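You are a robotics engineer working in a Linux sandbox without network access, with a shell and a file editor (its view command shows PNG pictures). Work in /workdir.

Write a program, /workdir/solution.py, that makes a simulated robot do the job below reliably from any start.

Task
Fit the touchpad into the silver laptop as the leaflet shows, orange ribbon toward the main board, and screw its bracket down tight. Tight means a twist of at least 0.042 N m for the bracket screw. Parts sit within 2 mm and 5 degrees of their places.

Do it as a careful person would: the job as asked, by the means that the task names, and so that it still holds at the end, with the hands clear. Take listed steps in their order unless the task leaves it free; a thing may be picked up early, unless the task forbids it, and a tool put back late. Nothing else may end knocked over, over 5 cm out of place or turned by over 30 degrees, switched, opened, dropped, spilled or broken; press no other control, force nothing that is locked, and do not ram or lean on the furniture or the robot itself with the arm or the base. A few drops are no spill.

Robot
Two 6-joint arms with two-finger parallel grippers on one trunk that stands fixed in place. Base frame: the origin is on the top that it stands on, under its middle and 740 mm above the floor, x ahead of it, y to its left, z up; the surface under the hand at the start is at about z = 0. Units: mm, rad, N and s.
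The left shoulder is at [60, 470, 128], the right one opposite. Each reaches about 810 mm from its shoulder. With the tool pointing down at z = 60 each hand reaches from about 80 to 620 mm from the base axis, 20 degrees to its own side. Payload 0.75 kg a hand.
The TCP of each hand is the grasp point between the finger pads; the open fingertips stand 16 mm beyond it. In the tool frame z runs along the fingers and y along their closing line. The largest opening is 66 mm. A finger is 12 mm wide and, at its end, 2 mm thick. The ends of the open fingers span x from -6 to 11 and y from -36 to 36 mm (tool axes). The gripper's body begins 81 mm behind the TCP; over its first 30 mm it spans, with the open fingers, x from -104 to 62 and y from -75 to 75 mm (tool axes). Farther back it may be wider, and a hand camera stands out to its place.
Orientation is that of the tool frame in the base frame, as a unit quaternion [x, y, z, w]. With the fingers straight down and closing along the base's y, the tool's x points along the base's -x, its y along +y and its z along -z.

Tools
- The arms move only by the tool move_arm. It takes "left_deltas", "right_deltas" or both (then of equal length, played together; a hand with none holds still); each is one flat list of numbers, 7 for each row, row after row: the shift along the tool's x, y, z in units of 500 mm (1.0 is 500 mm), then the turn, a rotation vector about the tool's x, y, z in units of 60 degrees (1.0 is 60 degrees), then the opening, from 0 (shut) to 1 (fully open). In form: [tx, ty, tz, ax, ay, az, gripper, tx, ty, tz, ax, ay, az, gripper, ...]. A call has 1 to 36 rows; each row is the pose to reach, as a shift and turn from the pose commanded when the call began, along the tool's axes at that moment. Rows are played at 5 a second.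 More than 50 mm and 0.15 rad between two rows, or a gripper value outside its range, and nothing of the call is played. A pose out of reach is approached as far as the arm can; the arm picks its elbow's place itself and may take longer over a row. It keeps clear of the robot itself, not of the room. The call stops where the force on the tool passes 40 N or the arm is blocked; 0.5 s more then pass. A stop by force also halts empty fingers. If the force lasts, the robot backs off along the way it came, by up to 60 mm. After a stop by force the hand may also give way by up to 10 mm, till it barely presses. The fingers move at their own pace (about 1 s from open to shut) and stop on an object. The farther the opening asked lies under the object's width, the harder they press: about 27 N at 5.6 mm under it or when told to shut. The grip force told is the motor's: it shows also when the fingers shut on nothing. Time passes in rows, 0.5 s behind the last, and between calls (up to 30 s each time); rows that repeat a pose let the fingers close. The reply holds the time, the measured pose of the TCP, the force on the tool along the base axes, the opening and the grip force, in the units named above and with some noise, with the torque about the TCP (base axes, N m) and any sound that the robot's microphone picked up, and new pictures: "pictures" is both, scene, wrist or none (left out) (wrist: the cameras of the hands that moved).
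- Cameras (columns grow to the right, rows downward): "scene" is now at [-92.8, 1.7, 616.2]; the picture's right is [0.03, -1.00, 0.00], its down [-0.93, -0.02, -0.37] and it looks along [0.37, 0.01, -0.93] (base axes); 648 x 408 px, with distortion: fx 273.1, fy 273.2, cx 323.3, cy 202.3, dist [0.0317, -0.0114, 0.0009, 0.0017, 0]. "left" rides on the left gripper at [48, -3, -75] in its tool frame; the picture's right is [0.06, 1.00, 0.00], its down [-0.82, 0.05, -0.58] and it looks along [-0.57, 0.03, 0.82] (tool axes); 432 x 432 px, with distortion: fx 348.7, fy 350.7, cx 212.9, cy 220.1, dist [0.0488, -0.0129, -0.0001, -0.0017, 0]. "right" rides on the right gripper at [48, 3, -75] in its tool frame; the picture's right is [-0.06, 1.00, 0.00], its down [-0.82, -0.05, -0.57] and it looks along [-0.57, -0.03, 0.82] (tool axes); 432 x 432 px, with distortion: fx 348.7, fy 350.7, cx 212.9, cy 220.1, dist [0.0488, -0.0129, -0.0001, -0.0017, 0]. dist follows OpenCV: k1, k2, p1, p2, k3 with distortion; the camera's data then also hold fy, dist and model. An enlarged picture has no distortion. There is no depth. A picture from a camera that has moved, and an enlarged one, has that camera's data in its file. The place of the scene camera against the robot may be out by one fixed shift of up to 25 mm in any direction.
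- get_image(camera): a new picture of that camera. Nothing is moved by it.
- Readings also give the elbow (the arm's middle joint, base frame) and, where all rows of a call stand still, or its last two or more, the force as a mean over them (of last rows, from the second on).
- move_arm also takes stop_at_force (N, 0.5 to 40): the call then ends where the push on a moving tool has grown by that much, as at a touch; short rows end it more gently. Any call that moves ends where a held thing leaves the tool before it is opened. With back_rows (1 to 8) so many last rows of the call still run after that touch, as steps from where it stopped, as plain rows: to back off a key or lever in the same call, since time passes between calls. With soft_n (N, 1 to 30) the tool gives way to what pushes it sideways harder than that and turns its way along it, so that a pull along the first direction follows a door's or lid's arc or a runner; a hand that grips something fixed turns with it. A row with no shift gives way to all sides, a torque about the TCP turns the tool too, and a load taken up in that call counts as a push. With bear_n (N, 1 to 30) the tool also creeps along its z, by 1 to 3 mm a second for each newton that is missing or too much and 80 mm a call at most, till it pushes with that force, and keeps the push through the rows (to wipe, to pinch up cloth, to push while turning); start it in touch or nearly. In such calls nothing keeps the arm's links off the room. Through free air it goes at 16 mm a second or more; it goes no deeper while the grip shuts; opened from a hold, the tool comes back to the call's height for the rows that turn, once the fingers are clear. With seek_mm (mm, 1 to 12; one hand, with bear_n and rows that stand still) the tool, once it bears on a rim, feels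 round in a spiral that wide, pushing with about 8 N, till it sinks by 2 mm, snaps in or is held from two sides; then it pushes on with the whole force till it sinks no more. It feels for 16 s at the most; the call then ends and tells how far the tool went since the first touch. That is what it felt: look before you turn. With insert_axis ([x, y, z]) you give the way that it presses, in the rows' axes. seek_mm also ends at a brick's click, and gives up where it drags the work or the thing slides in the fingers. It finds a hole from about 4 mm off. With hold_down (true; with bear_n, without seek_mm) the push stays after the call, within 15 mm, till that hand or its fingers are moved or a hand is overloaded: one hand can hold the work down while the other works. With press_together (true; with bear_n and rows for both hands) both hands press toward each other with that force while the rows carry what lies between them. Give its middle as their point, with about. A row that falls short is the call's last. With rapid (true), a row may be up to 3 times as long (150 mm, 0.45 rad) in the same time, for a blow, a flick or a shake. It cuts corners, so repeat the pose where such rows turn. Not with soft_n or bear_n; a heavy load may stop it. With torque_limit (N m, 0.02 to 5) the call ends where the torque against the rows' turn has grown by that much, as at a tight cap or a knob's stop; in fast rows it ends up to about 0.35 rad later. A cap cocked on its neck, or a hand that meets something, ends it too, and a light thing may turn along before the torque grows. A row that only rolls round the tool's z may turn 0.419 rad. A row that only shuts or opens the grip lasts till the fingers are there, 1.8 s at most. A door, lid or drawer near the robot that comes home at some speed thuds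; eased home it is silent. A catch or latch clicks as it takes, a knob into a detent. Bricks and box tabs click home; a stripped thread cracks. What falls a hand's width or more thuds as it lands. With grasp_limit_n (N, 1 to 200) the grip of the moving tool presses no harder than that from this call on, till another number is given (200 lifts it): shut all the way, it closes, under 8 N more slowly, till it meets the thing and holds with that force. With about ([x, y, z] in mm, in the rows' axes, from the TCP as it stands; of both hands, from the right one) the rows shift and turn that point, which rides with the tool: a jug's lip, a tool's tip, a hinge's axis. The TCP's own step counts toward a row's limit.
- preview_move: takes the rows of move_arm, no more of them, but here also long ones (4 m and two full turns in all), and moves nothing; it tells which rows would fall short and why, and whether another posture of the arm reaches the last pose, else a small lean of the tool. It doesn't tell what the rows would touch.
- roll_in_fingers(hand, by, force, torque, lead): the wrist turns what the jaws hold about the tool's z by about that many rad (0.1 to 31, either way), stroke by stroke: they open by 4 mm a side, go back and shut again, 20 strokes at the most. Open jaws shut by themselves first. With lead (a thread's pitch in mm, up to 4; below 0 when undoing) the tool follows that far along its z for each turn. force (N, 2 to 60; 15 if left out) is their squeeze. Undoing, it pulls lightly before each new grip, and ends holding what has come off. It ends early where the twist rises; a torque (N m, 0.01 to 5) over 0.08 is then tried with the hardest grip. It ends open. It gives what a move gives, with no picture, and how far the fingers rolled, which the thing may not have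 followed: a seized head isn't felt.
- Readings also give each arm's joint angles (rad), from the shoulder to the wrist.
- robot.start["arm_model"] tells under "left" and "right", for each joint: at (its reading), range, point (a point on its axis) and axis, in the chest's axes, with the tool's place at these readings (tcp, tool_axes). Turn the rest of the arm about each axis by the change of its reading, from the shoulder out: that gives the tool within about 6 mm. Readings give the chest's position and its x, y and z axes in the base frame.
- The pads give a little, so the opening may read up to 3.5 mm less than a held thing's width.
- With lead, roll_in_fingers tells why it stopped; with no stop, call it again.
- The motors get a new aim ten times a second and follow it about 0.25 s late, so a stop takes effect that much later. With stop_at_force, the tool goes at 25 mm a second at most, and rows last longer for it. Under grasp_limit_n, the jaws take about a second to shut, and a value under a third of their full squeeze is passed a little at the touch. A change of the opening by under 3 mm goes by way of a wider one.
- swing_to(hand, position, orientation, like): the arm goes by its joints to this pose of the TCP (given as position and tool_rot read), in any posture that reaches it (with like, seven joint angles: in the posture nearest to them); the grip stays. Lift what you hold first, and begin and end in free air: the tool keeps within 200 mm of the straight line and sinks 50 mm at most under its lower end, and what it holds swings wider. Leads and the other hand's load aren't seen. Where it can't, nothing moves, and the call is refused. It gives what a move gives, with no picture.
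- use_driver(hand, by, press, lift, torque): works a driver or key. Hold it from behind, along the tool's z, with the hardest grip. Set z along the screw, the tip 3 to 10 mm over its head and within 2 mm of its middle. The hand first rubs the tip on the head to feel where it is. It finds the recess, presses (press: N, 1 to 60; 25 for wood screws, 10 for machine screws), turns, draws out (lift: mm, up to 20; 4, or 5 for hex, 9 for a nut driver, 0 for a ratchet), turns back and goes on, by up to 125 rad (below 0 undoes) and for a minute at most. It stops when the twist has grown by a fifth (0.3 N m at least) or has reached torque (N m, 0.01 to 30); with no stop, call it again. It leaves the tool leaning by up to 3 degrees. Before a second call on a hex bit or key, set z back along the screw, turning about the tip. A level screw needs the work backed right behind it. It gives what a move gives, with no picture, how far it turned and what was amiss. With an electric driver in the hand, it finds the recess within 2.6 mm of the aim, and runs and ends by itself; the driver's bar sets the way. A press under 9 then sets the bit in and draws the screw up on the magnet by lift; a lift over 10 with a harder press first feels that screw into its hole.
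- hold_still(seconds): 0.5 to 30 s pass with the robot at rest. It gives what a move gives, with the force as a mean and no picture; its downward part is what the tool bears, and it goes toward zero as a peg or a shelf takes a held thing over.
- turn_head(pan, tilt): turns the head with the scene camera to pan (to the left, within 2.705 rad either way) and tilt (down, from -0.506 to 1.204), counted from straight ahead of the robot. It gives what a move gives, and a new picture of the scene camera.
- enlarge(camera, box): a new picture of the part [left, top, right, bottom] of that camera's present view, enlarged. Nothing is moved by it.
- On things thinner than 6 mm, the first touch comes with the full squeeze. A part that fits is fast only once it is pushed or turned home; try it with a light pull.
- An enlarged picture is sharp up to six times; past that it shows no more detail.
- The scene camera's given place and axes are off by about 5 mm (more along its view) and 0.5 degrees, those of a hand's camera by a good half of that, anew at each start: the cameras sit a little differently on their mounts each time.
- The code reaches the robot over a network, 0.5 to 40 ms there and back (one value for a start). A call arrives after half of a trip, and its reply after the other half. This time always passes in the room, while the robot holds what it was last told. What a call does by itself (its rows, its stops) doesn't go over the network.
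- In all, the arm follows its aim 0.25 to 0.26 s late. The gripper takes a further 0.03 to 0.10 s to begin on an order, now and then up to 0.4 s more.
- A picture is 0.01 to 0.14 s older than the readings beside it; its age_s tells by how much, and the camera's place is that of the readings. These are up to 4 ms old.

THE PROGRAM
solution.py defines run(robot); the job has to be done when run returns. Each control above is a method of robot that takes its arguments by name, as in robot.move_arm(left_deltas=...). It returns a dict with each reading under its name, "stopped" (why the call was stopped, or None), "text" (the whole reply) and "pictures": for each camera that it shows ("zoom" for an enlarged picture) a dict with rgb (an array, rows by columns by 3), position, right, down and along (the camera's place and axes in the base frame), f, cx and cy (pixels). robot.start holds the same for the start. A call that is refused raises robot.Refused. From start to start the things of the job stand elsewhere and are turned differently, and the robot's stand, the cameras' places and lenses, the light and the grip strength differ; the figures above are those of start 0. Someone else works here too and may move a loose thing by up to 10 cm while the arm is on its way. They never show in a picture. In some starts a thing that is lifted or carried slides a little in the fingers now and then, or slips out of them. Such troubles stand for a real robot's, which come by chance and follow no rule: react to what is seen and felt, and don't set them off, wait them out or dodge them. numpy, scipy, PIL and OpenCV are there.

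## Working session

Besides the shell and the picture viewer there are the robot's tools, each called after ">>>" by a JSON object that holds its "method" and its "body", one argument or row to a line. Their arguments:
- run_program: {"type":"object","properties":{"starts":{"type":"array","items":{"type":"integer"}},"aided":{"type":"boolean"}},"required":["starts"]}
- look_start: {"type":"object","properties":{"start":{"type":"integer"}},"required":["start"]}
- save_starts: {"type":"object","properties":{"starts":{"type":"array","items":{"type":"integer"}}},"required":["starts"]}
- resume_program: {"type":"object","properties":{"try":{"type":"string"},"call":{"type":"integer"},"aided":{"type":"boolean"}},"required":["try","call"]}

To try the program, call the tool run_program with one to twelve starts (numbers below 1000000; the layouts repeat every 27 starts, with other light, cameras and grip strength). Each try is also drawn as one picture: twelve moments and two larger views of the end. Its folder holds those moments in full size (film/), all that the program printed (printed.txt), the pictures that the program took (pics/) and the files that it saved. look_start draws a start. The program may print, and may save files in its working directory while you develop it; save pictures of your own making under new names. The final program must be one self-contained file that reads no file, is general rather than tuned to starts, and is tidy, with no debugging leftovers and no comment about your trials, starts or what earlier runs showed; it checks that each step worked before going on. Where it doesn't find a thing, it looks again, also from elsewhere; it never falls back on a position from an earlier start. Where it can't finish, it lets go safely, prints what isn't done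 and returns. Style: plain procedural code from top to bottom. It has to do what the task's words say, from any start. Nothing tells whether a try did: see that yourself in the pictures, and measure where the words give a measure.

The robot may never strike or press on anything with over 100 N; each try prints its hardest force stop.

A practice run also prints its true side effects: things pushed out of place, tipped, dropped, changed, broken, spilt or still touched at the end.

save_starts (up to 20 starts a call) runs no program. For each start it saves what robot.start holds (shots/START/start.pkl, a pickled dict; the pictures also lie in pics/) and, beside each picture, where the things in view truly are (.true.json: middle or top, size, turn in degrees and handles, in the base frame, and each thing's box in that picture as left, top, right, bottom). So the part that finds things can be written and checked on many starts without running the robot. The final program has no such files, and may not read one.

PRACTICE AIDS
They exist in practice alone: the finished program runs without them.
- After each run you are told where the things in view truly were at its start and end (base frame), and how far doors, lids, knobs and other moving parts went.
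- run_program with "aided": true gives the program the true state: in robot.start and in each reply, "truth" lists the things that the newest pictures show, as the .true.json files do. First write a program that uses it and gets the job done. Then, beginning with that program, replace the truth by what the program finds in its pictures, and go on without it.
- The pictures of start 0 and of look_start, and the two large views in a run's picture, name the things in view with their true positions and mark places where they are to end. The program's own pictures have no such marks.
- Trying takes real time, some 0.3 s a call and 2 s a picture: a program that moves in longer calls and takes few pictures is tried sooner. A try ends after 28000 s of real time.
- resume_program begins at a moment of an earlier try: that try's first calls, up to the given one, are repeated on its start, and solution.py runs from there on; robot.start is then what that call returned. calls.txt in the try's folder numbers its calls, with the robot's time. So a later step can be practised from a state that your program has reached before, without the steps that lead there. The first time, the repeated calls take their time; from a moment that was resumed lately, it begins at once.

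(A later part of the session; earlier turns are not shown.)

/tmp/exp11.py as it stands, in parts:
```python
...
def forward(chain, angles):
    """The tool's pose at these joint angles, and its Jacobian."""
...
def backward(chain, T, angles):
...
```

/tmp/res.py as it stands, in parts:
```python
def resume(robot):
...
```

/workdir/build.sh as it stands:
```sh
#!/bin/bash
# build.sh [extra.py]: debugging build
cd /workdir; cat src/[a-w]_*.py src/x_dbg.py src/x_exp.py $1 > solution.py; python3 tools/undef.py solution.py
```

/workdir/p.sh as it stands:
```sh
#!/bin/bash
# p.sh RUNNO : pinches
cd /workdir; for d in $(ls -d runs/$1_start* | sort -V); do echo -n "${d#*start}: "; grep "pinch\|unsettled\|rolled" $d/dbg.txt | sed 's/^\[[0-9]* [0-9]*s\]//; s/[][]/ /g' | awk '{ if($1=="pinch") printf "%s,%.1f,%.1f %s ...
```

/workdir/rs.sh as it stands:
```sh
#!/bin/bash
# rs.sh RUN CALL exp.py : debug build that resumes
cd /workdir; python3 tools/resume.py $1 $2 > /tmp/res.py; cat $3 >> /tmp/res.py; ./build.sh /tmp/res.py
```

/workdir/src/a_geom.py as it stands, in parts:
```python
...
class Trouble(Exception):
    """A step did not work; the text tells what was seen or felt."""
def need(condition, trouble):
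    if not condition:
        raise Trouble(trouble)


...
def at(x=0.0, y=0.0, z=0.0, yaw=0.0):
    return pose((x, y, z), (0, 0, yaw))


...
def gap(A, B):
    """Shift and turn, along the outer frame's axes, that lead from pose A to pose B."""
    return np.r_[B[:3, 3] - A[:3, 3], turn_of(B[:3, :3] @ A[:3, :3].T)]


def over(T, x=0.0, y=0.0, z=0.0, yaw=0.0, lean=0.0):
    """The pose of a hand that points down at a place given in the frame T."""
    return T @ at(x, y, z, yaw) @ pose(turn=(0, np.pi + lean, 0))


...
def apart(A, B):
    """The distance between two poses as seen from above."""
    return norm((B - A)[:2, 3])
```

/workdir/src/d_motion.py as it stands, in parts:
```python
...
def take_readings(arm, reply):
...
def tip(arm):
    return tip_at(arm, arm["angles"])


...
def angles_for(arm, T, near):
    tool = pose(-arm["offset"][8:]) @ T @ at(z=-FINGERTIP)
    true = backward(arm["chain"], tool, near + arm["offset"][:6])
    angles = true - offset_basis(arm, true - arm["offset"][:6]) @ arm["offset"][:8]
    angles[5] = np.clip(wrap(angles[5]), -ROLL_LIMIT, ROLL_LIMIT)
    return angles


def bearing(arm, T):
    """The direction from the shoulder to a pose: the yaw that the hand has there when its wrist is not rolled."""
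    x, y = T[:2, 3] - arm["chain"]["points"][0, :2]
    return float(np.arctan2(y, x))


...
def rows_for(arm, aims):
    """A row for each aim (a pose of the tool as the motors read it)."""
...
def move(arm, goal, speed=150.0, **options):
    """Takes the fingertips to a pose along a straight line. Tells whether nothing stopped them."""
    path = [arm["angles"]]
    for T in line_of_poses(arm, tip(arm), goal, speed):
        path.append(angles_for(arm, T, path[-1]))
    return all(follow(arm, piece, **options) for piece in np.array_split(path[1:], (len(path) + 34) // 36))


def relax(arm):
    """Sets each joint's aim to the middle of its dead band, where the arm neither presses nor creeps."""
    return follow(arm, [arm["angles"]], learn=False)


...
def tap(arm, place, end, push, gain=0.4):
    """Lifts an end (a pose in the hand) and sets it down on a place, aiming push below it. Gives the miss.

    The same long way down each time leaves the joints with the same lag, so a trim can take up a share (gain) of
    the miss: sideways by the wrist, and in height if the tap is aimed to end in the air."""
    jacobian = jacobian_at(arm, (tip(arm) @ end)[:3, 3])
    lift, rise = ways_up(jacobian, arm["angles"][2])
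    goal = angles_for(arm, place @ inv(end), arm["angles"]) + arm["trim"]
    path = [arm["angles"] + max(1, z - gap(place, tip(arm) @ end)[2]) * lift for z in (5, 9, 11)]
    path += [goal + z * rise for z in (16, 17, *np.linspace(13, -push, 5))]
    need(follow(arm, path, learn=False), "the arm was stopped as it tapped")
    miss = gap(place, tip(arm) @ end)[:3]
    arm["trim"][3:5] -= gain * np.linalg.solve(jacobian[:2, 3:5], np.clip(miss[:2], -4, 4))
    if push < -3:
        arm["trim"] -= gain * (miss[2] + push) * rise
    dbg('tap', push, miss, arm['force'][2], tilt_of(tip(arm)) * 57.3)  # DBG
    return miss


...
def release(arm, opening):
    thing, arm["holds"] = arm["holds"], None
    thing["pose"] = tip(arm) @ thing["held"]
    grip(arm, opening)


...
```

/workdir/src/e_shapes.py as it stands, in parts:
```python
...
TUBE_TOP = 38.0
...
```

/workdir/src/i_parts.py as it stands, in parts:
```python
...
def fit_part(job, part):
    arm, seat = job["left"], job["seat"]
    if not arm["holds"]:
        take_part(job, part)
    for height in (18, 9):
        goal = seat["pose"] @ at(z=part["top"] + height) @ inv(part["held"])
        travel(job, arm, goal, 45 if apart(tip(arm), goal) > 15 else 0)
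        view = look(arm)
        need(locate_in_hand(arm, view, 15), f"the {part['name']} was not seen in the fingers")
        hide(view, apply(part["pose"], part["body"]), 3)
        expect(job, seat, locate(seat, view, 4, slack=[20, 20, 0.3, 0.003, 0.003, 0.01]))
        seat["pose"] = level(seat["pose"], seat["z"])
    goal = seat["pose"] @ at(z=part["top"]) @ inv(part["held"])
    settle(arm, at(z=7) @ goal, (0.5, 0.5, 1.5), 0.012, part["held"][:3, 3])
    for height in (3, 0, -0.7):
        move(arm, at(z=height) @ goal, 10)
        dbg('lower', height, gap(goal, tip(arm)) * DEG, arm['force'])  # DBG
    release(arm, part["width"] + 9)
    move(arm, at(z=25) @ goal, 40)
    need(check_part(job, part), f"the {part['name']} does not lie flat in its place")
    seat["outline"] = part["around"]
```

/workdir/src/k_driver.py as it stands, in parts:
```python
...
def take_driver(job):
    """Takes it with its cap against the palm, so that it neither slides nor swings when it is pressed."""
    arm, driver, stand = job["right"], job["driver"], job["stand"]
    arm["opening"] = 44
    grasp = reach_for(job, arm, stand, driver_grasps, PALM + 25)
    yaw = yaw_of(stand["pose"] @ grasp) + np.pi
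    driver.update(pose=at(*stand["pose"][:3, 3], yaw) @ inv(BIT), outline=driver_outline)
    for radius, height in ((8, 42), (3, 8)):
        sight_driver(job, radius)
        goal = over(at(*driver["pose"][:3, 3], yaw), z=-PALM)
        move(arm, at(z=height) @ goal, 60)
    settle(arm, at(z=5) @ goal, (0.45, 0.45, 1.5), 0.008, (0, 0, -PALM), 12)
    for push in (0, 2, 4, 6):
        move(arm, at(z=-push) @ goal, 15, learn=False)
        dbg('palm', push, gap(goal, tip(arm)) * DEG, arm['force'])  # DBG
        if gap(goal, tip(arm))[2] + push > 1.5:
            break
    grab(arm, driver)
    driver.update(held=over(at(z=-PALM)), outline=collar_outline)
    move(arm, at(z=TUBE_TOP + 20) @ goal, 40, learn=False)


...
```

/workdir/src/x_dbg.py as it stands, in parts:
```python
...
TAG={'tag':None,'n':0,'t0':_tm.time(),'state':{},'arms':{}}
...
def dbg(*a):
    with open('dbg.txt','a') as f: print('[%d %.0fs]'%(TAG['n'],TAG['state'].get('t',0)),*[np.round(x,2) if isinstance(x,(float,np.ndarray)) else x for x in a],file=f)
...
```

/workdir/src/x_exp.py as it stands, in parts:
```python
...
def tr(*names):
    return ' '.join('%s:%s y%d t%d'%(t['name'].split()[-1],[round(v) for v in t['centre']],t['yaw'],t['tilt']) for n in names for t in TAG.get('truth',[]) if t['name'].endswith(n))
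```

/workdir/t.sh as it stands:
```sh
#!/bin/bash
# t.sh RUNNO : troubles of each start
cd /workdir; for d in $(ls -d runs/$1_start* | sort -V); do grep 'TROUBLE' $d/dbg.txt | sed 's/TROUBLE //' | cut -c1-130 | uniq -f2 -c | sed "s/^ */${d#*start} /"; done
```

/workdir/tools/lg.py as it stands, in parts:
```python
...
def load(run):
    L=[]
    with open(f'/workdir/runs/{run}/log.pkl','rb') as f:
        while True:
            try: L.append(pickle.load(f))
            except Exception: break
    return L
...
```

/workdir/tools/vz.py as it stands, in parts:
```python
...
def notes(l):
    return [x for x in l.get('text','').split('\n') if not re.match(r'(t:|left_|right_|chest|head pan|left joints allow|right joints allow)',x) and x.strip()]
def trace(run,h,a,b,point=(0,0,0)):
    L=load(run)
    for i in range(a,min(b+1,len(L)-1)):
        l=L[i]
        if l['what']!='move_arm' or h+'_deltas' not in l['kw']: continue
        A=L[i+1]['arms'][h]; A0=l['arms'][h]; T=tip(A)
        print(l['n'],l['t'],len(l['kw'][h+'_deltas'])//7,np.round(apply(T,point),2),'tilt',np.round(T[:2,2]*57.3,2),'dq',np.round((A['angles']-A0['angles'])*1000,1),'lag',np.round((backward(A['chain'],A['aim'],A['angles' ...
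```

```bash
cd /workdir; ./t.sh 063; ./p.sh 063; grep "rolled\|sunk" runs/063_start42/dbg.txt | cut -c1-120; grep -A1 -h "STEP check screw" runs/063*/dbg.txt | grep "locate bracket" | awk '{print $6}' | sort -n | head -10 | tr '\n' ' '; grep -c "locate hole" runs/063*/dbg.txt | cut -d: -f2 | tr '\n' ' '; df -h /workdir | tail -1
```

```text
30 1 [57 46s] fit_part the touchpad slipped out of the fingers
30 1 [102 82s] fit_part the touchpad does not lie flat in its place
30 1 [118 94s] fit_part the touchpad slipped out of the fingers
34 1 [400 445s] set_screw the screw did not go down to its thread
30: 5.6,0.0,-0.2 t0 (-0.6 t0) | 5.6,-0.1,0.1 t0 (-0.8 t0) | 5.8,-0.5,0.1 t6 (-1.0 t0) | 5.8,-0.3,-0.3 t2 (-0.9 t0) | 
34: 5.6,-0.4,-0.2 t6 (-1.6 t0) | 5.9,0.5,0.0 t3 (-1.6 t0) | 5.6,-0.8,0.4 t9 (-1.2 t0) | 5.6,-0.5,-0.3 t5 (-1.6 t0) | 
35: 5.6,0.6,-0.5 t7 (-0.7 t0) | 5.6,0.4,-0.3 t0 (-1.3 t0) | 5.6,0.0,0.4 t1 (-1.1 t0) | 5.9,0.2,-0.6 t0 (-1.3 t0) | 
36: 5.9,-0.3,-0.3 t0 (-1.3 t0) | 5.9,-0.2,-0.2 t0 (-0.9 t0) | 5.6,-0.6,-0.4 t3 (-1.1 t0) | 5.9,0.3,-0.1 t0 (-0.7 t0) | 
37: 5.7,-0.1,-0.4 t0 (-0.9 t0) | 5.7,-0.0,0.1 t1 (-1.1 t0) | 5.7,-0.3,-0.4 t4 (-1.7 t0) | 6.0,-0.2,-0.5 t0 (-1.5 t0) | 
38: 5.7,0.1,0.0 t4 (-0.9 t0) | 5.7,-0.1,0.3 t1 (-1.3 t0) | 5.5,-0.3,-0.2 t1 (-1.4 t0) | 5.6,-0.4,-0.6 t7 (-1.2 t0) | 
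39: 5.7,-0.4,-0.2 t0 (-0.3 t0) | 5.7,-0.2,0.1 t0 (-1.1 t0) | 5.7,-0.1,-0.3 t0 (-1.2 t0) | 5.7,0.3,-0.1 t1 (-1.2 t0) | 
40: 5.9,0.3,0.1 t0 (-1.2 t0) | 5.8,0.1,-0.2 t1 (-1.1 t0) | 5.7,-0.3,0.0 t3 (-1.3 t0) | 5.8,-0.1,0.2 t0 (-0.6 t0) | 
41: 5.8,-0.7,0.3 t5 (-0.7 t0) | 5.8,-0.2,-0.4 t0 (-1.0 t0) | 5.8,-0.3,-0.2 t0 (-1.2 t0) | 5.8,-0.4,-0.3 t6 (-1.2 t0) | 
42: 5.6,0.4,0.2 t1 (-1.1 t0) | 5.6,-0.3,0.2 t1 (-1.5 t0) | 5.6,-0.1,0.2 t1 (-0.6 t0) | 5.8,-0.2,0.0 t3 (-0.1 t0) | 
[167 157s] sunk [ 0.11 -0.22 -1.32] [125, 88, 18] y89 t1
[171 167s] rolled [ 1.39  0.8  -1.08] 5.6 [125, 88, 17] y-172 t0
[223 232s] sunk [-0.23 -0.45 -1.8 ] [153, -28, 17] y88 t0
[227 242s] rolled [ 1.02  0.23 -1.47] 5.4 [153, -28, 17] y-169 t0
[267 300s] sunk [ 0.48 -0.15 -1.67] [153, 88, 18] y95 t1
[271 309s] rolled [ 1.28  0.57 -0.58] 5.8 [153, 88, 17] y-164 t0
[325 380s] sunk [-0.08 -0.54 -2.09] [125, -29, 17] y103 t0
[329 385s] rolled [-0.61  0.9  -0.15] 5.8 [125, -29, 17] y41 t0
0.68 0.68 0.7 0.74 0.75 0.78 0.79 0.8 0.81 0.82 4 5 4 4 4 4 4 4 4 4 /dev/vda        252G   11G   71G  13% /
```

```bash
cd /workdir; sed -n '/\[325 /,$p' runs/063_start42/dbg.txt | cut -c1-260 | head -14; sed -n '/\[57 /,/\[102 /p' runs/063_start30/dbg.txt | grep -v tile | cut -c1-170; sed -n '/\[39[0-9] /,/\[400 .*TROUBLE/p' runs/063_start34/dbg.txt | cut -c1-140
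```

```text
[325 380s] tap 1.9 [-0.08 -0.54 -2.09] 3.6 0.18
[325 380s] sunk [-0.08 -0.54 -2.09] [125, -29, 17] y103 t0
[326 382s] pressed [-0.08 -0.54 -2.09] -0.67 [125, -29, 17] y102 t0
[328 382s] locate screw 1.0 1.0 [-0.02 -0.04  0.    0.    0.   -0.  ] @ [120.66 -30.58  20.02]
[328 382s] held [ 1.83  0.   -3.08] [125, -28, 17] y102 t0
[329 385s] STOP ["right hand out of reach, approached as far as the arm can: row 9 (row 9: the arm would meet the robot's body; short by 0.0 mm and 0.052 rad)"] [118.22 -29.77  16.8 ] [-0.2 -1.   6.6]
[329 385s] rolled [-0.61  0.9  -0.15] 5.8 [125, -29, 17] y41 t0
[332 388s] STEP check screw 4 536
[337 395s] locate bracket 0.22 0.98 [ 2.14  6.19  0.02  0.16  0.04 -0.54] @ [135.86  34.54  14.62]
[337 395s] locate screw's head 0.75 1.0 [ 0.2  -0.33 -0.01  0.    0.   -0.  ] @ [121.58 -23.68  20.29]
[337 395s] STARTED [ 0.2  -0.33] [125, -23, 17] y40 t0
[337 395s] STEP tighten screw 1 543
[337 395s] STEP tighten screw 2 543
[337 395s] STEP tighten screw 3 543
[57 46s] STOP ['stopped in row 7 (left hand): the held thing left the tool; the commanded pose is now the measured one'] [238.68 285.53  45.24] [ 4.7 -4.  -1.3]
[57 46s] TROUBLE fit_part the touchpad slipped out of the fingers
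[58 46s] grasp touchpad [238.63 286.57   6.2 ] -0.78 0.0
[62 49s] locate touchpad 0.24 0.88 [-6.97 11.49  4.55  0.86 -9.99  2.56] @ [231.39 301.75  14.55]
[63 49s] grasp touchpad [232.49 298.14  10.81] -0.46 0.0
[66 51s] locate touchpad 0.37 0.89 [-0.59  0.44 -0.14  0.15 -0.11  0.02] @ [230.8  302.18  14.41]
[69 53s] locate touchpad 0.43 0.89 [ 0.32  0.45  0.26 -0.11 -0.24  0.1 ] @ [231.12 302.64  14.68]
[72 55s] locate touchpad 0.4 0.87 [ 0.06  0.11 -0.03  0.06  0.11 -0.01] @ [231.18 302.75  14.65]
[81 62s] grab touchpad 53.0 [ 4.99  4.36 -2.9  -0.19 -0.25 -1.73]
[89 71s] locate touchpad 1.0 0.99 [ 0.08 -0.42  0.06 -0.25  1.1  -1.58] @ [129.09  12.44  27.75]
[89 71s] locate laptop 0.08 0.87 [ 0.73  0.02  0.1  -0.03 -0.03 -0.11] @ [130.98  12.36   9.4 ]
[92 72s] locate touchpad 1.0 0.98 [ 0.    0.   -0.   -0.02 -0.03 -0.  ] @ [130.33  11.49  20.89]
[92 72s] locate laptop 0.11 0.96 [-0.22  0.12  0.25 -0.06  0.05  0.02] @ [130.76  12.47   9.55]
[95 75s] lower 3 [ 2.77 -0.67  3.9  -0.33 -0.18 -0.18] [-0.2  2.1  3.9]
[96 76s] lower 0 [ 2.81 -0.81  3.69 -0.42 -0.24 -0.  ] [ 1.1 -2.7 10.2]
[97 78s] lower -0.7 [ 2.81 -0.9   3.69 -0.43 -0.26  0.08] [-0.6  2.8  9.4]
[102 82s] locate touchpad 0.47 0.98 [-0.83  0.44 -1.68  0.55 -3.73 -0.47] @ [132.72  12.04  15.48]
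[395 434s] locate screw 1.0 1.0 [-0.13 -0.22  0.01  0.    0.   -0.  ] @ [131.32 -43.2   38.07]
[395 434s] held [ 1.34 -0.   -2.76] [118, -33, 35] y51 t5
[395 434s] locate hole 0.77 0.83 [ 0.4  -0.53 -0.01  0.   -0.   -0.  ] @ [137.57 -38.35  14.59]
[396 437s] tap -4 [ 0.35 -1.97  3.91] 3.3 0.02
[397 439s] tap 1.0 [-0.56  1.37  0.27] 3.0 0.65
[398 442s] tap 1.33 [-0.72  0.92  0.49] 3.1 0.52
[399 444s] tap 1.9 [-0.37  1.58 -0.81] 5.2 0.31
[399 444s] sunk [-0.37  1.58 -0.81] [124, -27, 19] y51 t5
[400 445s] pressed [-0.36  1.72 -0.91] 0.48 [124, -27, 19] y51 t5
[400 445s] TROUBLE set_screw the screw did not go down to its thread
```

```bash
cd /workdir; python3 - <<'E'
from tools.vz import *
trace('063_start42','right',325,333)
L=load('063_start42')
print(L[329]['text'].split('\n')[-3:], L[329]['stopped']); print(L[330]['arms']['right']['offset'].round(3))
for l in L[328:334]: print(l['n'],[[round(v) for v in t['centre']] for t in l.get('truth',[]) if t['name'].endswith('bracket')], l.get('right_gripper_width'))
E
grep -h "lower -0.7" runs/06[123]*/dbg.txt | sed 's/[][]/ /g' | awk '{printf "%.1f,%.1f ", sqrt($5*$5+$6*$6), $7}'
```

```text
325 380.4 10 [119.8  -32.24  16.96] tilt [-0.18 -0.01] dq [  0.1 -18.6  39.2  -0.1 -18.   -1.4] lag [-1.   3.7  7.  12.5 -7. ] m [-2.6  2.3 -2.8  5.8  2.   7.3 13.5  1.3]
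326 381.5 3 [119.8  -32.24  16.96] tilt [-0.18 -0.01] dq [0. 0. 0. 0. 0. 0.] lag [-1.   9.7 10.6 12.5 -7. ] m [-2.6  2.3 -2.8  5.8  2.   7.3 13.5  1.3]
327 382.2 1 [119.81 -32.2   16.94] tilt [-0.17  0.03] dq [-0.  -0.4  0.7  0.  -1.2 -0. ] lag [-1.  10.1  9.9 12.5 -5.8] m [-2.6  2.3 -2.8  5.8  2.   7.3 13.5  1.3]
329 384.6 36 [118.22 -29.77  16.8 ] tilt [-0.39  0.63] dq [   2.2    0.7   -0.5    5.    -9.4 1103.9] lag [-2.6 -2.8  2.  13.5 -1.8] m [-2.6  2.3 -2.8  5.8  2.   7.3 13.5  1.3]
330 385.3 1 [118.23 -29.67  16.81] tilt [-0.4   0.65] dq [-0.1  0.1 -0.2  0.2 -0.1  0.4] lag [-2.5 -2.9  2.2 13.2 -1.7] m [-2.6  2.3 -2.8  5.8  2.   7.3 13.5  1.3]
331 386.9 2 [118.53 -30.35  15.19] tilt [-0.39  0.54] dq [-0.7  1.7  3.1 -0.4 -3.1  6.8] lag [-1.8 -4.6 -0.9 13.7  1.4] m [-2.6  2.3 -2.8  5.8  2.   7.3 13.5  1.3]
332 388.2 4 [118.08 -31.94  19.24] tilt [-0.53 -0.38] dq [  0.3  -0.6 -14.1   0.4  31.1   0.2] lag [ -2.9 -28.7  -8.6  12.8   8.6] m [-2.6  2.3 -2.8  5.8  2.   7.3 13.5  1.3]
333 393.1 22 [120.02 -33.13  28.09] tilt [-0.1 -1.1] dq [  -0.3   -7.5  -20.1   -9.4   40.1 1701.8] lag [ -1.3 -36.1 -10.6  13.   -0.4] m [ -2.6   2.3 -16.8  10.7  -0.7   7.5  13.5   1.3]
['chest position: [0.0, -0.0, 128.1]', 'chest axes: [[1.0, 0.0, 0.0], [0.0, 1.0, 0.0], [0.0, 0.0, 1.0]]', 'head pan, tilt: [0.002, 1.201]'] None
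[-0.009 -0.006 -0.014  0.069  0.028 -0.035 -0.002 -0.     2.506 -7.758 -3.818]
328 [[139, 30, 18]] None
329 [[139, 30, 18]] 5.8
330 [[139, 30, 18]] 5.8
331 [[139, 29, 18]] 10.9
332 [[139, 29, 18]] 11.0
333 [[140, 35, 18]] 65.8
0.5,0.7 0.3,0.4 0.6,1.8 0.3,1.3 0.6,0.6 0.7,1.4 0.5,0.3 0.1,0.3 0.4,0.2 0.2,0.7 0.6,-0.3 0.1,0.1 0.6,0.9 0.1,0.8 0.5,0.8 0.1,0.8 0.3,0.5 0.5,0.8 1.0,1.5 0.3,0.7 0.4,0.4 0.2,0.7 0.5,1.3 0.4,1.2 0.8,0.9 0.3,1.0 0.6,0.1 0.1,0.5 0.2,0.3 0.8,1.0 0.1,0.8 0.3,1.2 0.1,0.2 0.6,0.3 0.2,0.1 0.2,1.5 0.5,0.1 0.6,1.2 0.3,-0.1 0.3,0.3 3.0,3.7 0.7,0.2 0.7,1.0 0.3,0.0 0.5,0.3 0.3,0.3 0.2,0.8 1.1,0.8 0.3,0.5 0.4,0.2 0.2,0.8 0.4,1.8 0.4,0.9 0.5,1.3 0.4,0.4 0.7,0.5 0.5,0.4 0.6,-0.1 0.7,0.1 0.3,0.7 0.1,1.0 
```

```bash
cd /workdir; cat > exp/sync.py <<'E'
def run(robot):
    job=resume(robot); arm=job['right']; r=arm['robot']
    def lag(): return ((backward(arm['chain'],arm['aim'],arm['angles'])-arm['angles'])*1000).round(1)
    print(tip(arm)[:3,3].round(2), arm['force'])
    aim=forward(arm["chain"], arm["angles"] + arm["lag"][:,0])[0]
    try:
        t0=TAG['state']['t']
        rep=r.swing_to(hand='right',position=[float(v) for v in aim[:3,3]],orientation=[float(v) for v in Rotation.from_matrix(aim[:3,:3]).as_quat()],like=arm['reply']['right_joint angles'])
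        take_readings(arm,rep); arm['aim']=aim; print(notes(rep),rep['t']-t0,tip(arm)[:3,3].round(2),lag(),arm['force'])
    except r.Refused as e: print('refused',e)
    release(arm,11); print(tip(arm)[:3,3].round(2),lag())
    move(arm, at(z=14) @ tip(arm), 30); print(tip(arm)[:3,3].round(2),lag(),tr('bracket'))
    for z in (17,60):
      for dx in (0,4,8,16):
        out=''
        for a in np.arange(-2.8,0.1,0.15):
            T=over(at(118+dx,-30,z,bearing(arm,tip(arm))-a))
            ang=angles_for(arm,T,arm['angles'])
            aims=[forward(arm['chain'],angles_for(arm,at(40,0,0)@U,arm['angles']))[0] for U in (tip(arm),T)]+[forward(arm['chain'],ang)[0]]
            out+='X' if 'fall short' in r.preview_move(**rows_for(arm,aims))['text'] else '.'
        print(z,dx,out)
E
./rs.sh 063_start42 329 exp/sync.py
```

```text
(no output)
```

>>> {"method": "resume_program", "body": {
  "try": "063_start42",
  "call": 329,
  "aided": true
}}

```text
start 42: the program ran to its end; ended at 390 s after 163 calls; force stops 0; side effects: tp screw is still touched; picture: runs/064_start42/film.png
truly, at the start (base frame, mm): green touchpad middle [286.0, 352.0, 14.0], turned -82.0 degrees; touchpad bracket middle [196.0, 344.0, 16.0], turned -87.0 degrees; small screwdriver middle [238.0, -279.0, 76.0], turned -127.0 degrees; leaflet middle [471.0, -53.0, 133.0], turned -91.0 degrees; silver laptop middle [208.0, 30.0, 10.0], turned -90.0 degrees; screwdriver stand middle [238.0, -278.0, 23.0], turned -127.0 degrees; duct tape middle [530.0, -390.0, 24.0], turned -90.0 degrees; screw rack middle [120.0, -258.0, 7.0], turned -74.0 degrees; parts board middle [241.0, 348.0, 6.0], turned -85.0 degrees; mug middle [520.0, 430.0, 48.0], turned 60.0 degrees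; blue drive carton middle [250.0, -560.0, 9.0], turned -95.0 degrees
truly, at the end (base frame, mm): green touchpad middle [139.0, 29.0, 11.0], turned -90.0 degrees; touchpad bracket middle [139.0, 29.0, 18.0], turned -90.0 degrees; bracket screw middle [153.0, -28.0, 17.0], turned -169.0 degrees; bracket screw middle [125.0, -29.0, 17.0], turned 41.0 degrees; silver laptop middle [208.0, 30.0, 10.0], turned -90.0 degrees; screw rack middle [120.0, -257.0, 7.0], turned -74.0 degrees; screwdriver stand middle [238.0, -278.0, 23.0], turned -127.0 degrees; parts board middle [241.0, 348.0, 6.0], turned -85.0 degrees; leaflet middle [471.0, -53.0, 133.0], turned -91.0 degrees; mug middle [520.0, 430.0, 48.0], turned 60.0 degrees
truly, parts that move: flat brown box left side turns from 90 (shut) to 0 (open) degrees: 0 at the start, 0 to 0 on the way, 0 at the end; flat brown box left back ear turns from 90 (shut) to 0 (open) degrees: 0 at the start, 0 to 0 on the way, 0 at the end; flat brown box left lid wing turns from 90 (shut) to 0 (open) degrees: 0 at the start, 0 to 0 on the way, 0 at the end
[118.22 -29.77  16.8 ] [-0.2 -1.   6.6]
[] 0.7999999999999545 [118.44 -29.78  16.95] [ 0.1 -2.4  1.9  8.4 -1.8 -9.2] [ 0.4 -0.8  7.2]
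[117.23 -30.12  15.5 ] [ 0.3 -5.6  1.7  1.8 -2.3  4.7]
[115.68 -32.15  18.9 ] [ -0.1 -29.4 -10.    0.8   8.3   2.1] bracket:[139, 29, 18] y-90 t0
17 0 .........X..........
17 4 ....................
17 8 ....................
17 16 ....................
60 0 ....................
60 4 ....................
60 8 ....................
60 16 ....................
```

```bash
cd /workdir; python3 - <<'E'
from tools.vz import *
trace('063_start42','right',227,233)
trace('063_start42','right',311,324)
trace('063_start42','right',334,340)
E
```

```text
227 242.0 36 [151.88 -30.67  16.14] tilt [0.86 0.27] dq [  -2.     3.3   -0.1  -15.8  -11.4 4659.8] lag [ 0.3  6.8 12.4 13.2  0.8] m [-2.3  3.6 -6.   8.7  2.5  5.2 13.5  1. ]
228 242.7 1 [151.89 -30.65  16.12] tilt [0.85 0.26] dq [-0.1  0.2 -0.2  0.2  0.2  0.3] lag [-2.2 -6.1  2.7 13.3 -3.7] m [-2.3  3.6 -6.   8.7  2.5  5.2 13.5  1. ]
229 243.9 2 [151.54 -30.16  17.24] tilt [0.77 0.28] dq [ 0.3 -0.4 -3.4  1.7  3.9 -2.2] lag [-2.4 -5.7  6.1 11.6 -7.5] m [-2.3  3.6 -6.   8.7  2.5  5.2 13.5  1. ]
230 245.2 4 [151.56 -30.73  26.53] tilt [ 0.71 -0.14] dq [ -0.1 -10.4 -16.8  -0.1  34.6  -0.1] lag [ -2.1 -24.5  -3.7  14.    0.9] m [-2.3  3.6 -6.   8.7  2.5  5.2 13.5  1. ]
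231 250.5 24 [147.48 -27.9   34.55] tilt [-0.17  0.26] dq [    2.8    -7.4   -17.1    17.     21.4 -1850.1] lag [ -4.  -17.9  -0.3  10.4  -2.3] m [ -2.3   3.6 -10.4  12.2   2.1   5.3  13.5   1. ]
232 251.3 1 [147.48 -27.8   34.74] tilt [-0.16  0.29] dq [ 0.  -0.3 -0.2  0.   0.   0. ] lag [ -4.  -17.7  -0.1  10.4  -2.3] m [-4.4  3.  -9.1 11.3  2.9  5.1 11.6  1. ]
312 354.3 2 [ 134.8  -302.22   13.72] tilt [-0.27 -0.14] dq [ -8.2  -0.9   0.3   7.4  -0.4 -14.2] lag [ 1.3 -0.8 -1.   7.3  4.3] m [-2.   2.4  0.1  8.  -0.9  7.  10.5  1. ]
313 355.8 5 [ 134.47 -302.03   25.21] tilt [-0.3  0.1] dq [ -0.4 -38.6 -18.    2.4  52.9  -6.5] lag [ -1.6  -6.6 -11.1   7.7  13. ] m [-2.   2.4  0.1  8.  -0.9  7.  10.5  1. ]
315 357.0 3 [ 133.82 -302.93   74.23] tilt [-0.27  0.15] dq [   1.5 -123.5 -100.5   -1.1  223.     3.6] lag [ -3.5  -3.6 -14.4   8.7  14. ] m [-2.   2.4  0.6  7.8 -1.6  7.4  9.3  1. ]
316 361.6 20 [ 124.69 -166.88   74.63] tilt [ 0.04 -0.49] dq [  197.6   439.6  -415.5    -9.4   -15.6 -1406.7] lag [-0.5  6.9 -9.4 13.7  3.9] m [-2.   2.4  2.3  7.2 -4.2  8.3  9.3  1. ]
317 365.9 19 [115.65 -40.2   74.7 ] tilt [ 0.08 -0.7 ] dq [   75.8   378.   -523.2     0.3   148.7 -1403.3] lag [-0.3  3.3 -4.7 15.9  0.9] m [-2.6  2.3  0.6  6.6 -2.1  7.7 13.   1. ]
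318 367.1 3 [114.99 -39.51  33.4 ] tilt [-0.12 -0.3 ] dq [  -0.4   49.2   70.2    4.6 -126.    -7.2] lag [-1.9  2.4  9.4 14.1 -5.9] m [-2.6  2.3 -2.1  5.9  1.4  6.8 14.2  1.6]
319 367.8 1 [115.11 -39.66  32.89] tilt [-0.11 -0.25] dq [-0.2 -0.3  2.3 -0.2 -3.   0. ] lag [-1.6  2.6  7.1 14.3 -3. ] m [-2.6  2.3 -2.8  5.8  2.   7.3 13.5  1.3]
321 370.3 10 [121.78 -25.03  23.64] tilt [ 0.02 -0.03] dq [ -9.8  56.7 -59.9  -1.9  -0.8 -13.9] lag [-0.8  3.7  7.5 14.  -4.6] m [-2.6  2.3 -2.8  5.8  2.   7.3 13.5  1.3]
322 372.9 10 [120.86 -25.05  19.13] tilt [-0.13  0.21] dq [  0.5   3.7  10.5   3.6 -18.1  -0.1] lag [-1.3  7.1  3.6 13.9 -1.5] m [-2.6  2.3 -2.8  5.8  2.   7.3 13.5  1.3]
323 375.4 10 [120.42 -24.89  19.06] tilt [-0.24  0.05] dq [ 0.3  2.4 -3.7  1.7  4.4 -3.3] lag [ -1.6   6.5   8.7  12.4 -10. ] m [-2.6  2.3 -2.8  5.8  2.   7.3 13.5  1.3]
324 377.9 10 [120.85 -24.45  19.04] tilt [-0.17  0.13] dq [-0.3  0.5 -0.8 -1.2 -1.3  4.9] lag [-1.3  6.2  9.6 12.8 -9.6] m [-2.6  2.3 -2.8  5.8  2.   7.3 13.5  1.3]
334 393.8 1 [119.2  -32.05  29.26] tilt [-0.26 -0.73] dq [ 0.3 -2.7  0.1  4.1 -3.4 -8.9] lag [  0.5 -37.9 -11.9  12.   -8.1] m [ -2.6   2.3 -20.   11.9  -1.8   7.6  14.1   1.1]
335 394.6 1 [119.84 -29.84  30.85] tilt [-0.18 -0.23] dq [-0.6 -1.2 -3.9 -0.4 -3.8 -0.4] lag [  1.7 -38.8  -8.8   8.8  -7.7] m [ -1.9   2.3 -21.6  12.4  -2.6   7.7  12.6   1. ]
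336 395.3 1 [119.86 -29.53  31.14] tilt [-0.16 -0.14] dq [ 0.1 -0.5 -0.2 -0.2 -0.9  0. ] lag [  1.6 -38.3  -8.6   9.   -6.8] m [ -1.3   2.3 -22.6  12.7  -2.2   7.7  11.9   1.6]
338 397.5 8 [118.01 -30.06 175.93] tilt [-0.31 -0.45] dq [   3.  -105.6 -331.5    1.8  442.9    0.3] lag [ -4.2 -11.4 -21.1   9.9  10.1] m [ -1.3   2.3 -22.6  12.7  -2.2   7.7  11.9   1.6]
340 398.2 1 [118.09 -30.11 178.41] tilt [-0.37 -0.81] dq [ -0.3   5.2 -16.    0.2  17.3   0.3] lag [ -4.6  -9.5 -17.1  11.4   5.4] m [-4.9  1.5 -6.6  8.7 -9.8  9.5 11.6  1.7]
```

```bash
cd /workdir; cat > exp/sync.py <<'E'
def run(robot):
    job=resume(robot); arm=job['right']; r=arm['robot']
    for z in (17,32,58,80):
      for dx in (-4,-10,-18):
        out=''
        for a in np.arange(-2.8,0.1,0.15):
            T=over(at(118+dx,-30,z,bearing(arm,tip(arm))-a))
            ang=angles_for(arm,T,arm['angles'])
            aims=[forward(arm['chain'],angles_for(arm,at(40,0,0)@U,arm['angles']))[0] for U in (tip(arm),T)]+[forward(arm['chain'],ang)[0]]
            out+='X' if 'fall short' in r.preview_move(**rows_for(arm,aims))['text'] else '.'
        print(z,dx,out)
E
./rs.sh 063_start42 329 exp/sync.py; grep -n "@ tip(arm), [0-9]\|at(z=25) @\|raised(tip" src/[a-w]_*.py
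```

```text
src/h_travel.py:17:    start, end = raised(tip(arm), height), raised(goal, height)
src/h_travel.py:43:            move(arm, raised(tip(arm), 180))
src/i_parts.py:20:    move(arm, at(z=25) @ tip(arm), 60)
src/i_parts.py:55:    move(arm, at(z=25) @ goal, 40)
src/j_screws.py:39:    move(arm, at(z=14) @ tip(arm), 30)
src/j_screws.py:61:    move(arm, at(z=12) @ tip(arm), 40, learn=False)
src/j_screws.py:65:    move(arm, at(z=12) @ tip(arm), 20)
src/j_screws.py:129:    move(arm, at(z=14) @ tip(arm), 30)
src/k_driver.py:124:        move(arm, at(z=18) @ tip(arm), 40, learn=False)
src/w_run.py:61:        move(arm, raised(tip(arm), 180), 60)
```

>>> {"method": "resume_program", "body": {
  "try": "063_start42",
  "call": 329
}}

```text
start 42: the program ran to its end; ended at 387 s after 240 calls; force stops 0; side effects: tp screw is still touched; picture: runs/065_start42/film.png
truly, at the start (base frame, mm): green touchpad middle [286.0, 352.0, 14.0], turned -82.0 degrees; touchpad bracket middle [196.0, 344.0, 16.0], turned -87.0 degrees; small screwdriver middle [238.0, -279.0, 76.0], turned -127.0 degrees; leaflet middle [471.0, -53.0, 133.0], turned -91.0 degrees; silver laptop middle [208.0, 30.0, 10.0], turned -90.0 degrees; screwdriver stand middle [238.0, -278.0, 23.0], turned -127.0 degrees; duct tape middle [530.0, -390.0, 24.0], turned -90.0 degrees; screw rack middle [120.0, -258.0, 7.0], turned -74.0 degrees; parts board middle [241.0, 348.0, 6.0], turned -85.0 degrees; mug middle [520.0, 430.0, 48.0], turned 60.0 degrees; blue drive carton middle [250.0, -560.0, 9.0], turned -95.0 degrees
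truly, at the end (base frame, mm): green touchpad middle [139.0, 29.0, 11.0], turned -90.0 degrees; touchpad bracket middle [139.0, 30.0, 18.0], turned -90.0 degrees; bracket screw middle [153.0, -28.0, 17.0], turned -169.0 degrees; bracket screw middle [125.0, -29.0, 17.0], turned 41.0 degrees; silver laptop middle [208.0, 30.0, 10.0], turned -90.0 degrees; screw rack middle [120.0, -257.0, 7.0], turned -74.0 degrees; screwdriver stand middle [238.0, -278.0, 23.0], turned -127.0 degrees; parts board middle [241.0, 348.0, 6.0], turned -85.0 degrees; leaflet middle [471.0, -53.0, 133.0], turned -91.0 degrees; mug middle [520.0, 430.0, 48.0], turned 60.0 degrees
17 -4 .......XXXX.........
17 -10 .......XXXX.........
17 -18 .......XXXXX........
32 -4 ....................
32 -10 .......XXXX.........
32 -18 .......XXXX.........
58 -4 ....................
58 -10 ....................
58 -18 .......XXXX.........
80 -4 ....................
80 -10 ....................
80 -18 ....................
```

```bash
cd /workdir; python3 - <<'E'
from tools.ed import *
sub('d_motion.py','def relax(arm):','''def lift(arm, height, speed=40.0, learn=True):
    """Raises the hand by at least two thirds of a height, aiming higher where friction holds it back."""
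    goal = aim = at(z=height) @ tip(arm)
    for _ in range(3):
        move(arm, aim, speed, learn=learn)
        short = gap(tip(arm), goal)[2]
        if short < height / 3:
            return
        dbg('SHORT LIFT', height, short)  # DBG
        aim = at(z=min(short, 10)) @ aim
    raise Trouble(f"the {arm['hand']} hand did not come up")


def relax(arm):''','lift, rise = ways_up','away, rise = ways_up','[2]) * lift for z','[2]) * away for z')
sub('i_parts.py','    move(arm, at(z=25) @ tip(arm), 60)','    lift(arm, 25, 60)','    move(arm, at(z=25) @ goal, 40)','    lift(arm, 25)',
'''    release(arm, part["width"] + 9)''','''    need(min(apart(goal, tip(arm)), gap(goal, tip(arm))[2]) < 1.6, f"the {part['name']} came down beside its place")
    release(arm, part["width"] + 9)''')
sub('j_screws.py','''    move(arm, at(z=14) @ tip(arm), 30)
    raise''','''    lift(arm, 14)
    raise''','move(arm, at(z=12) @ tip(arm), 40, learn=False)','lift(arm, 12, learn=False)','move(arm, at(z=12) @ tip(arm), 20)','lift(arm, 12, 20)','move(arm, at(z=14) @ tip(arm), 30)','lift(arm, 15, 30)')
sub('k_driver.py','move(arm, at(z=18) @ tip(arm), 40, learn=False)','lift(arm, 18, learn=False)','    move(arm, at(z=TUBE_TOP + 20) @ goal, 40, learn=False)','    move(arm, at(z=TUBE_TOP + 25) @ goal, 40, learn=False)')
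E
./build.sh
```

```text
(no output)
```

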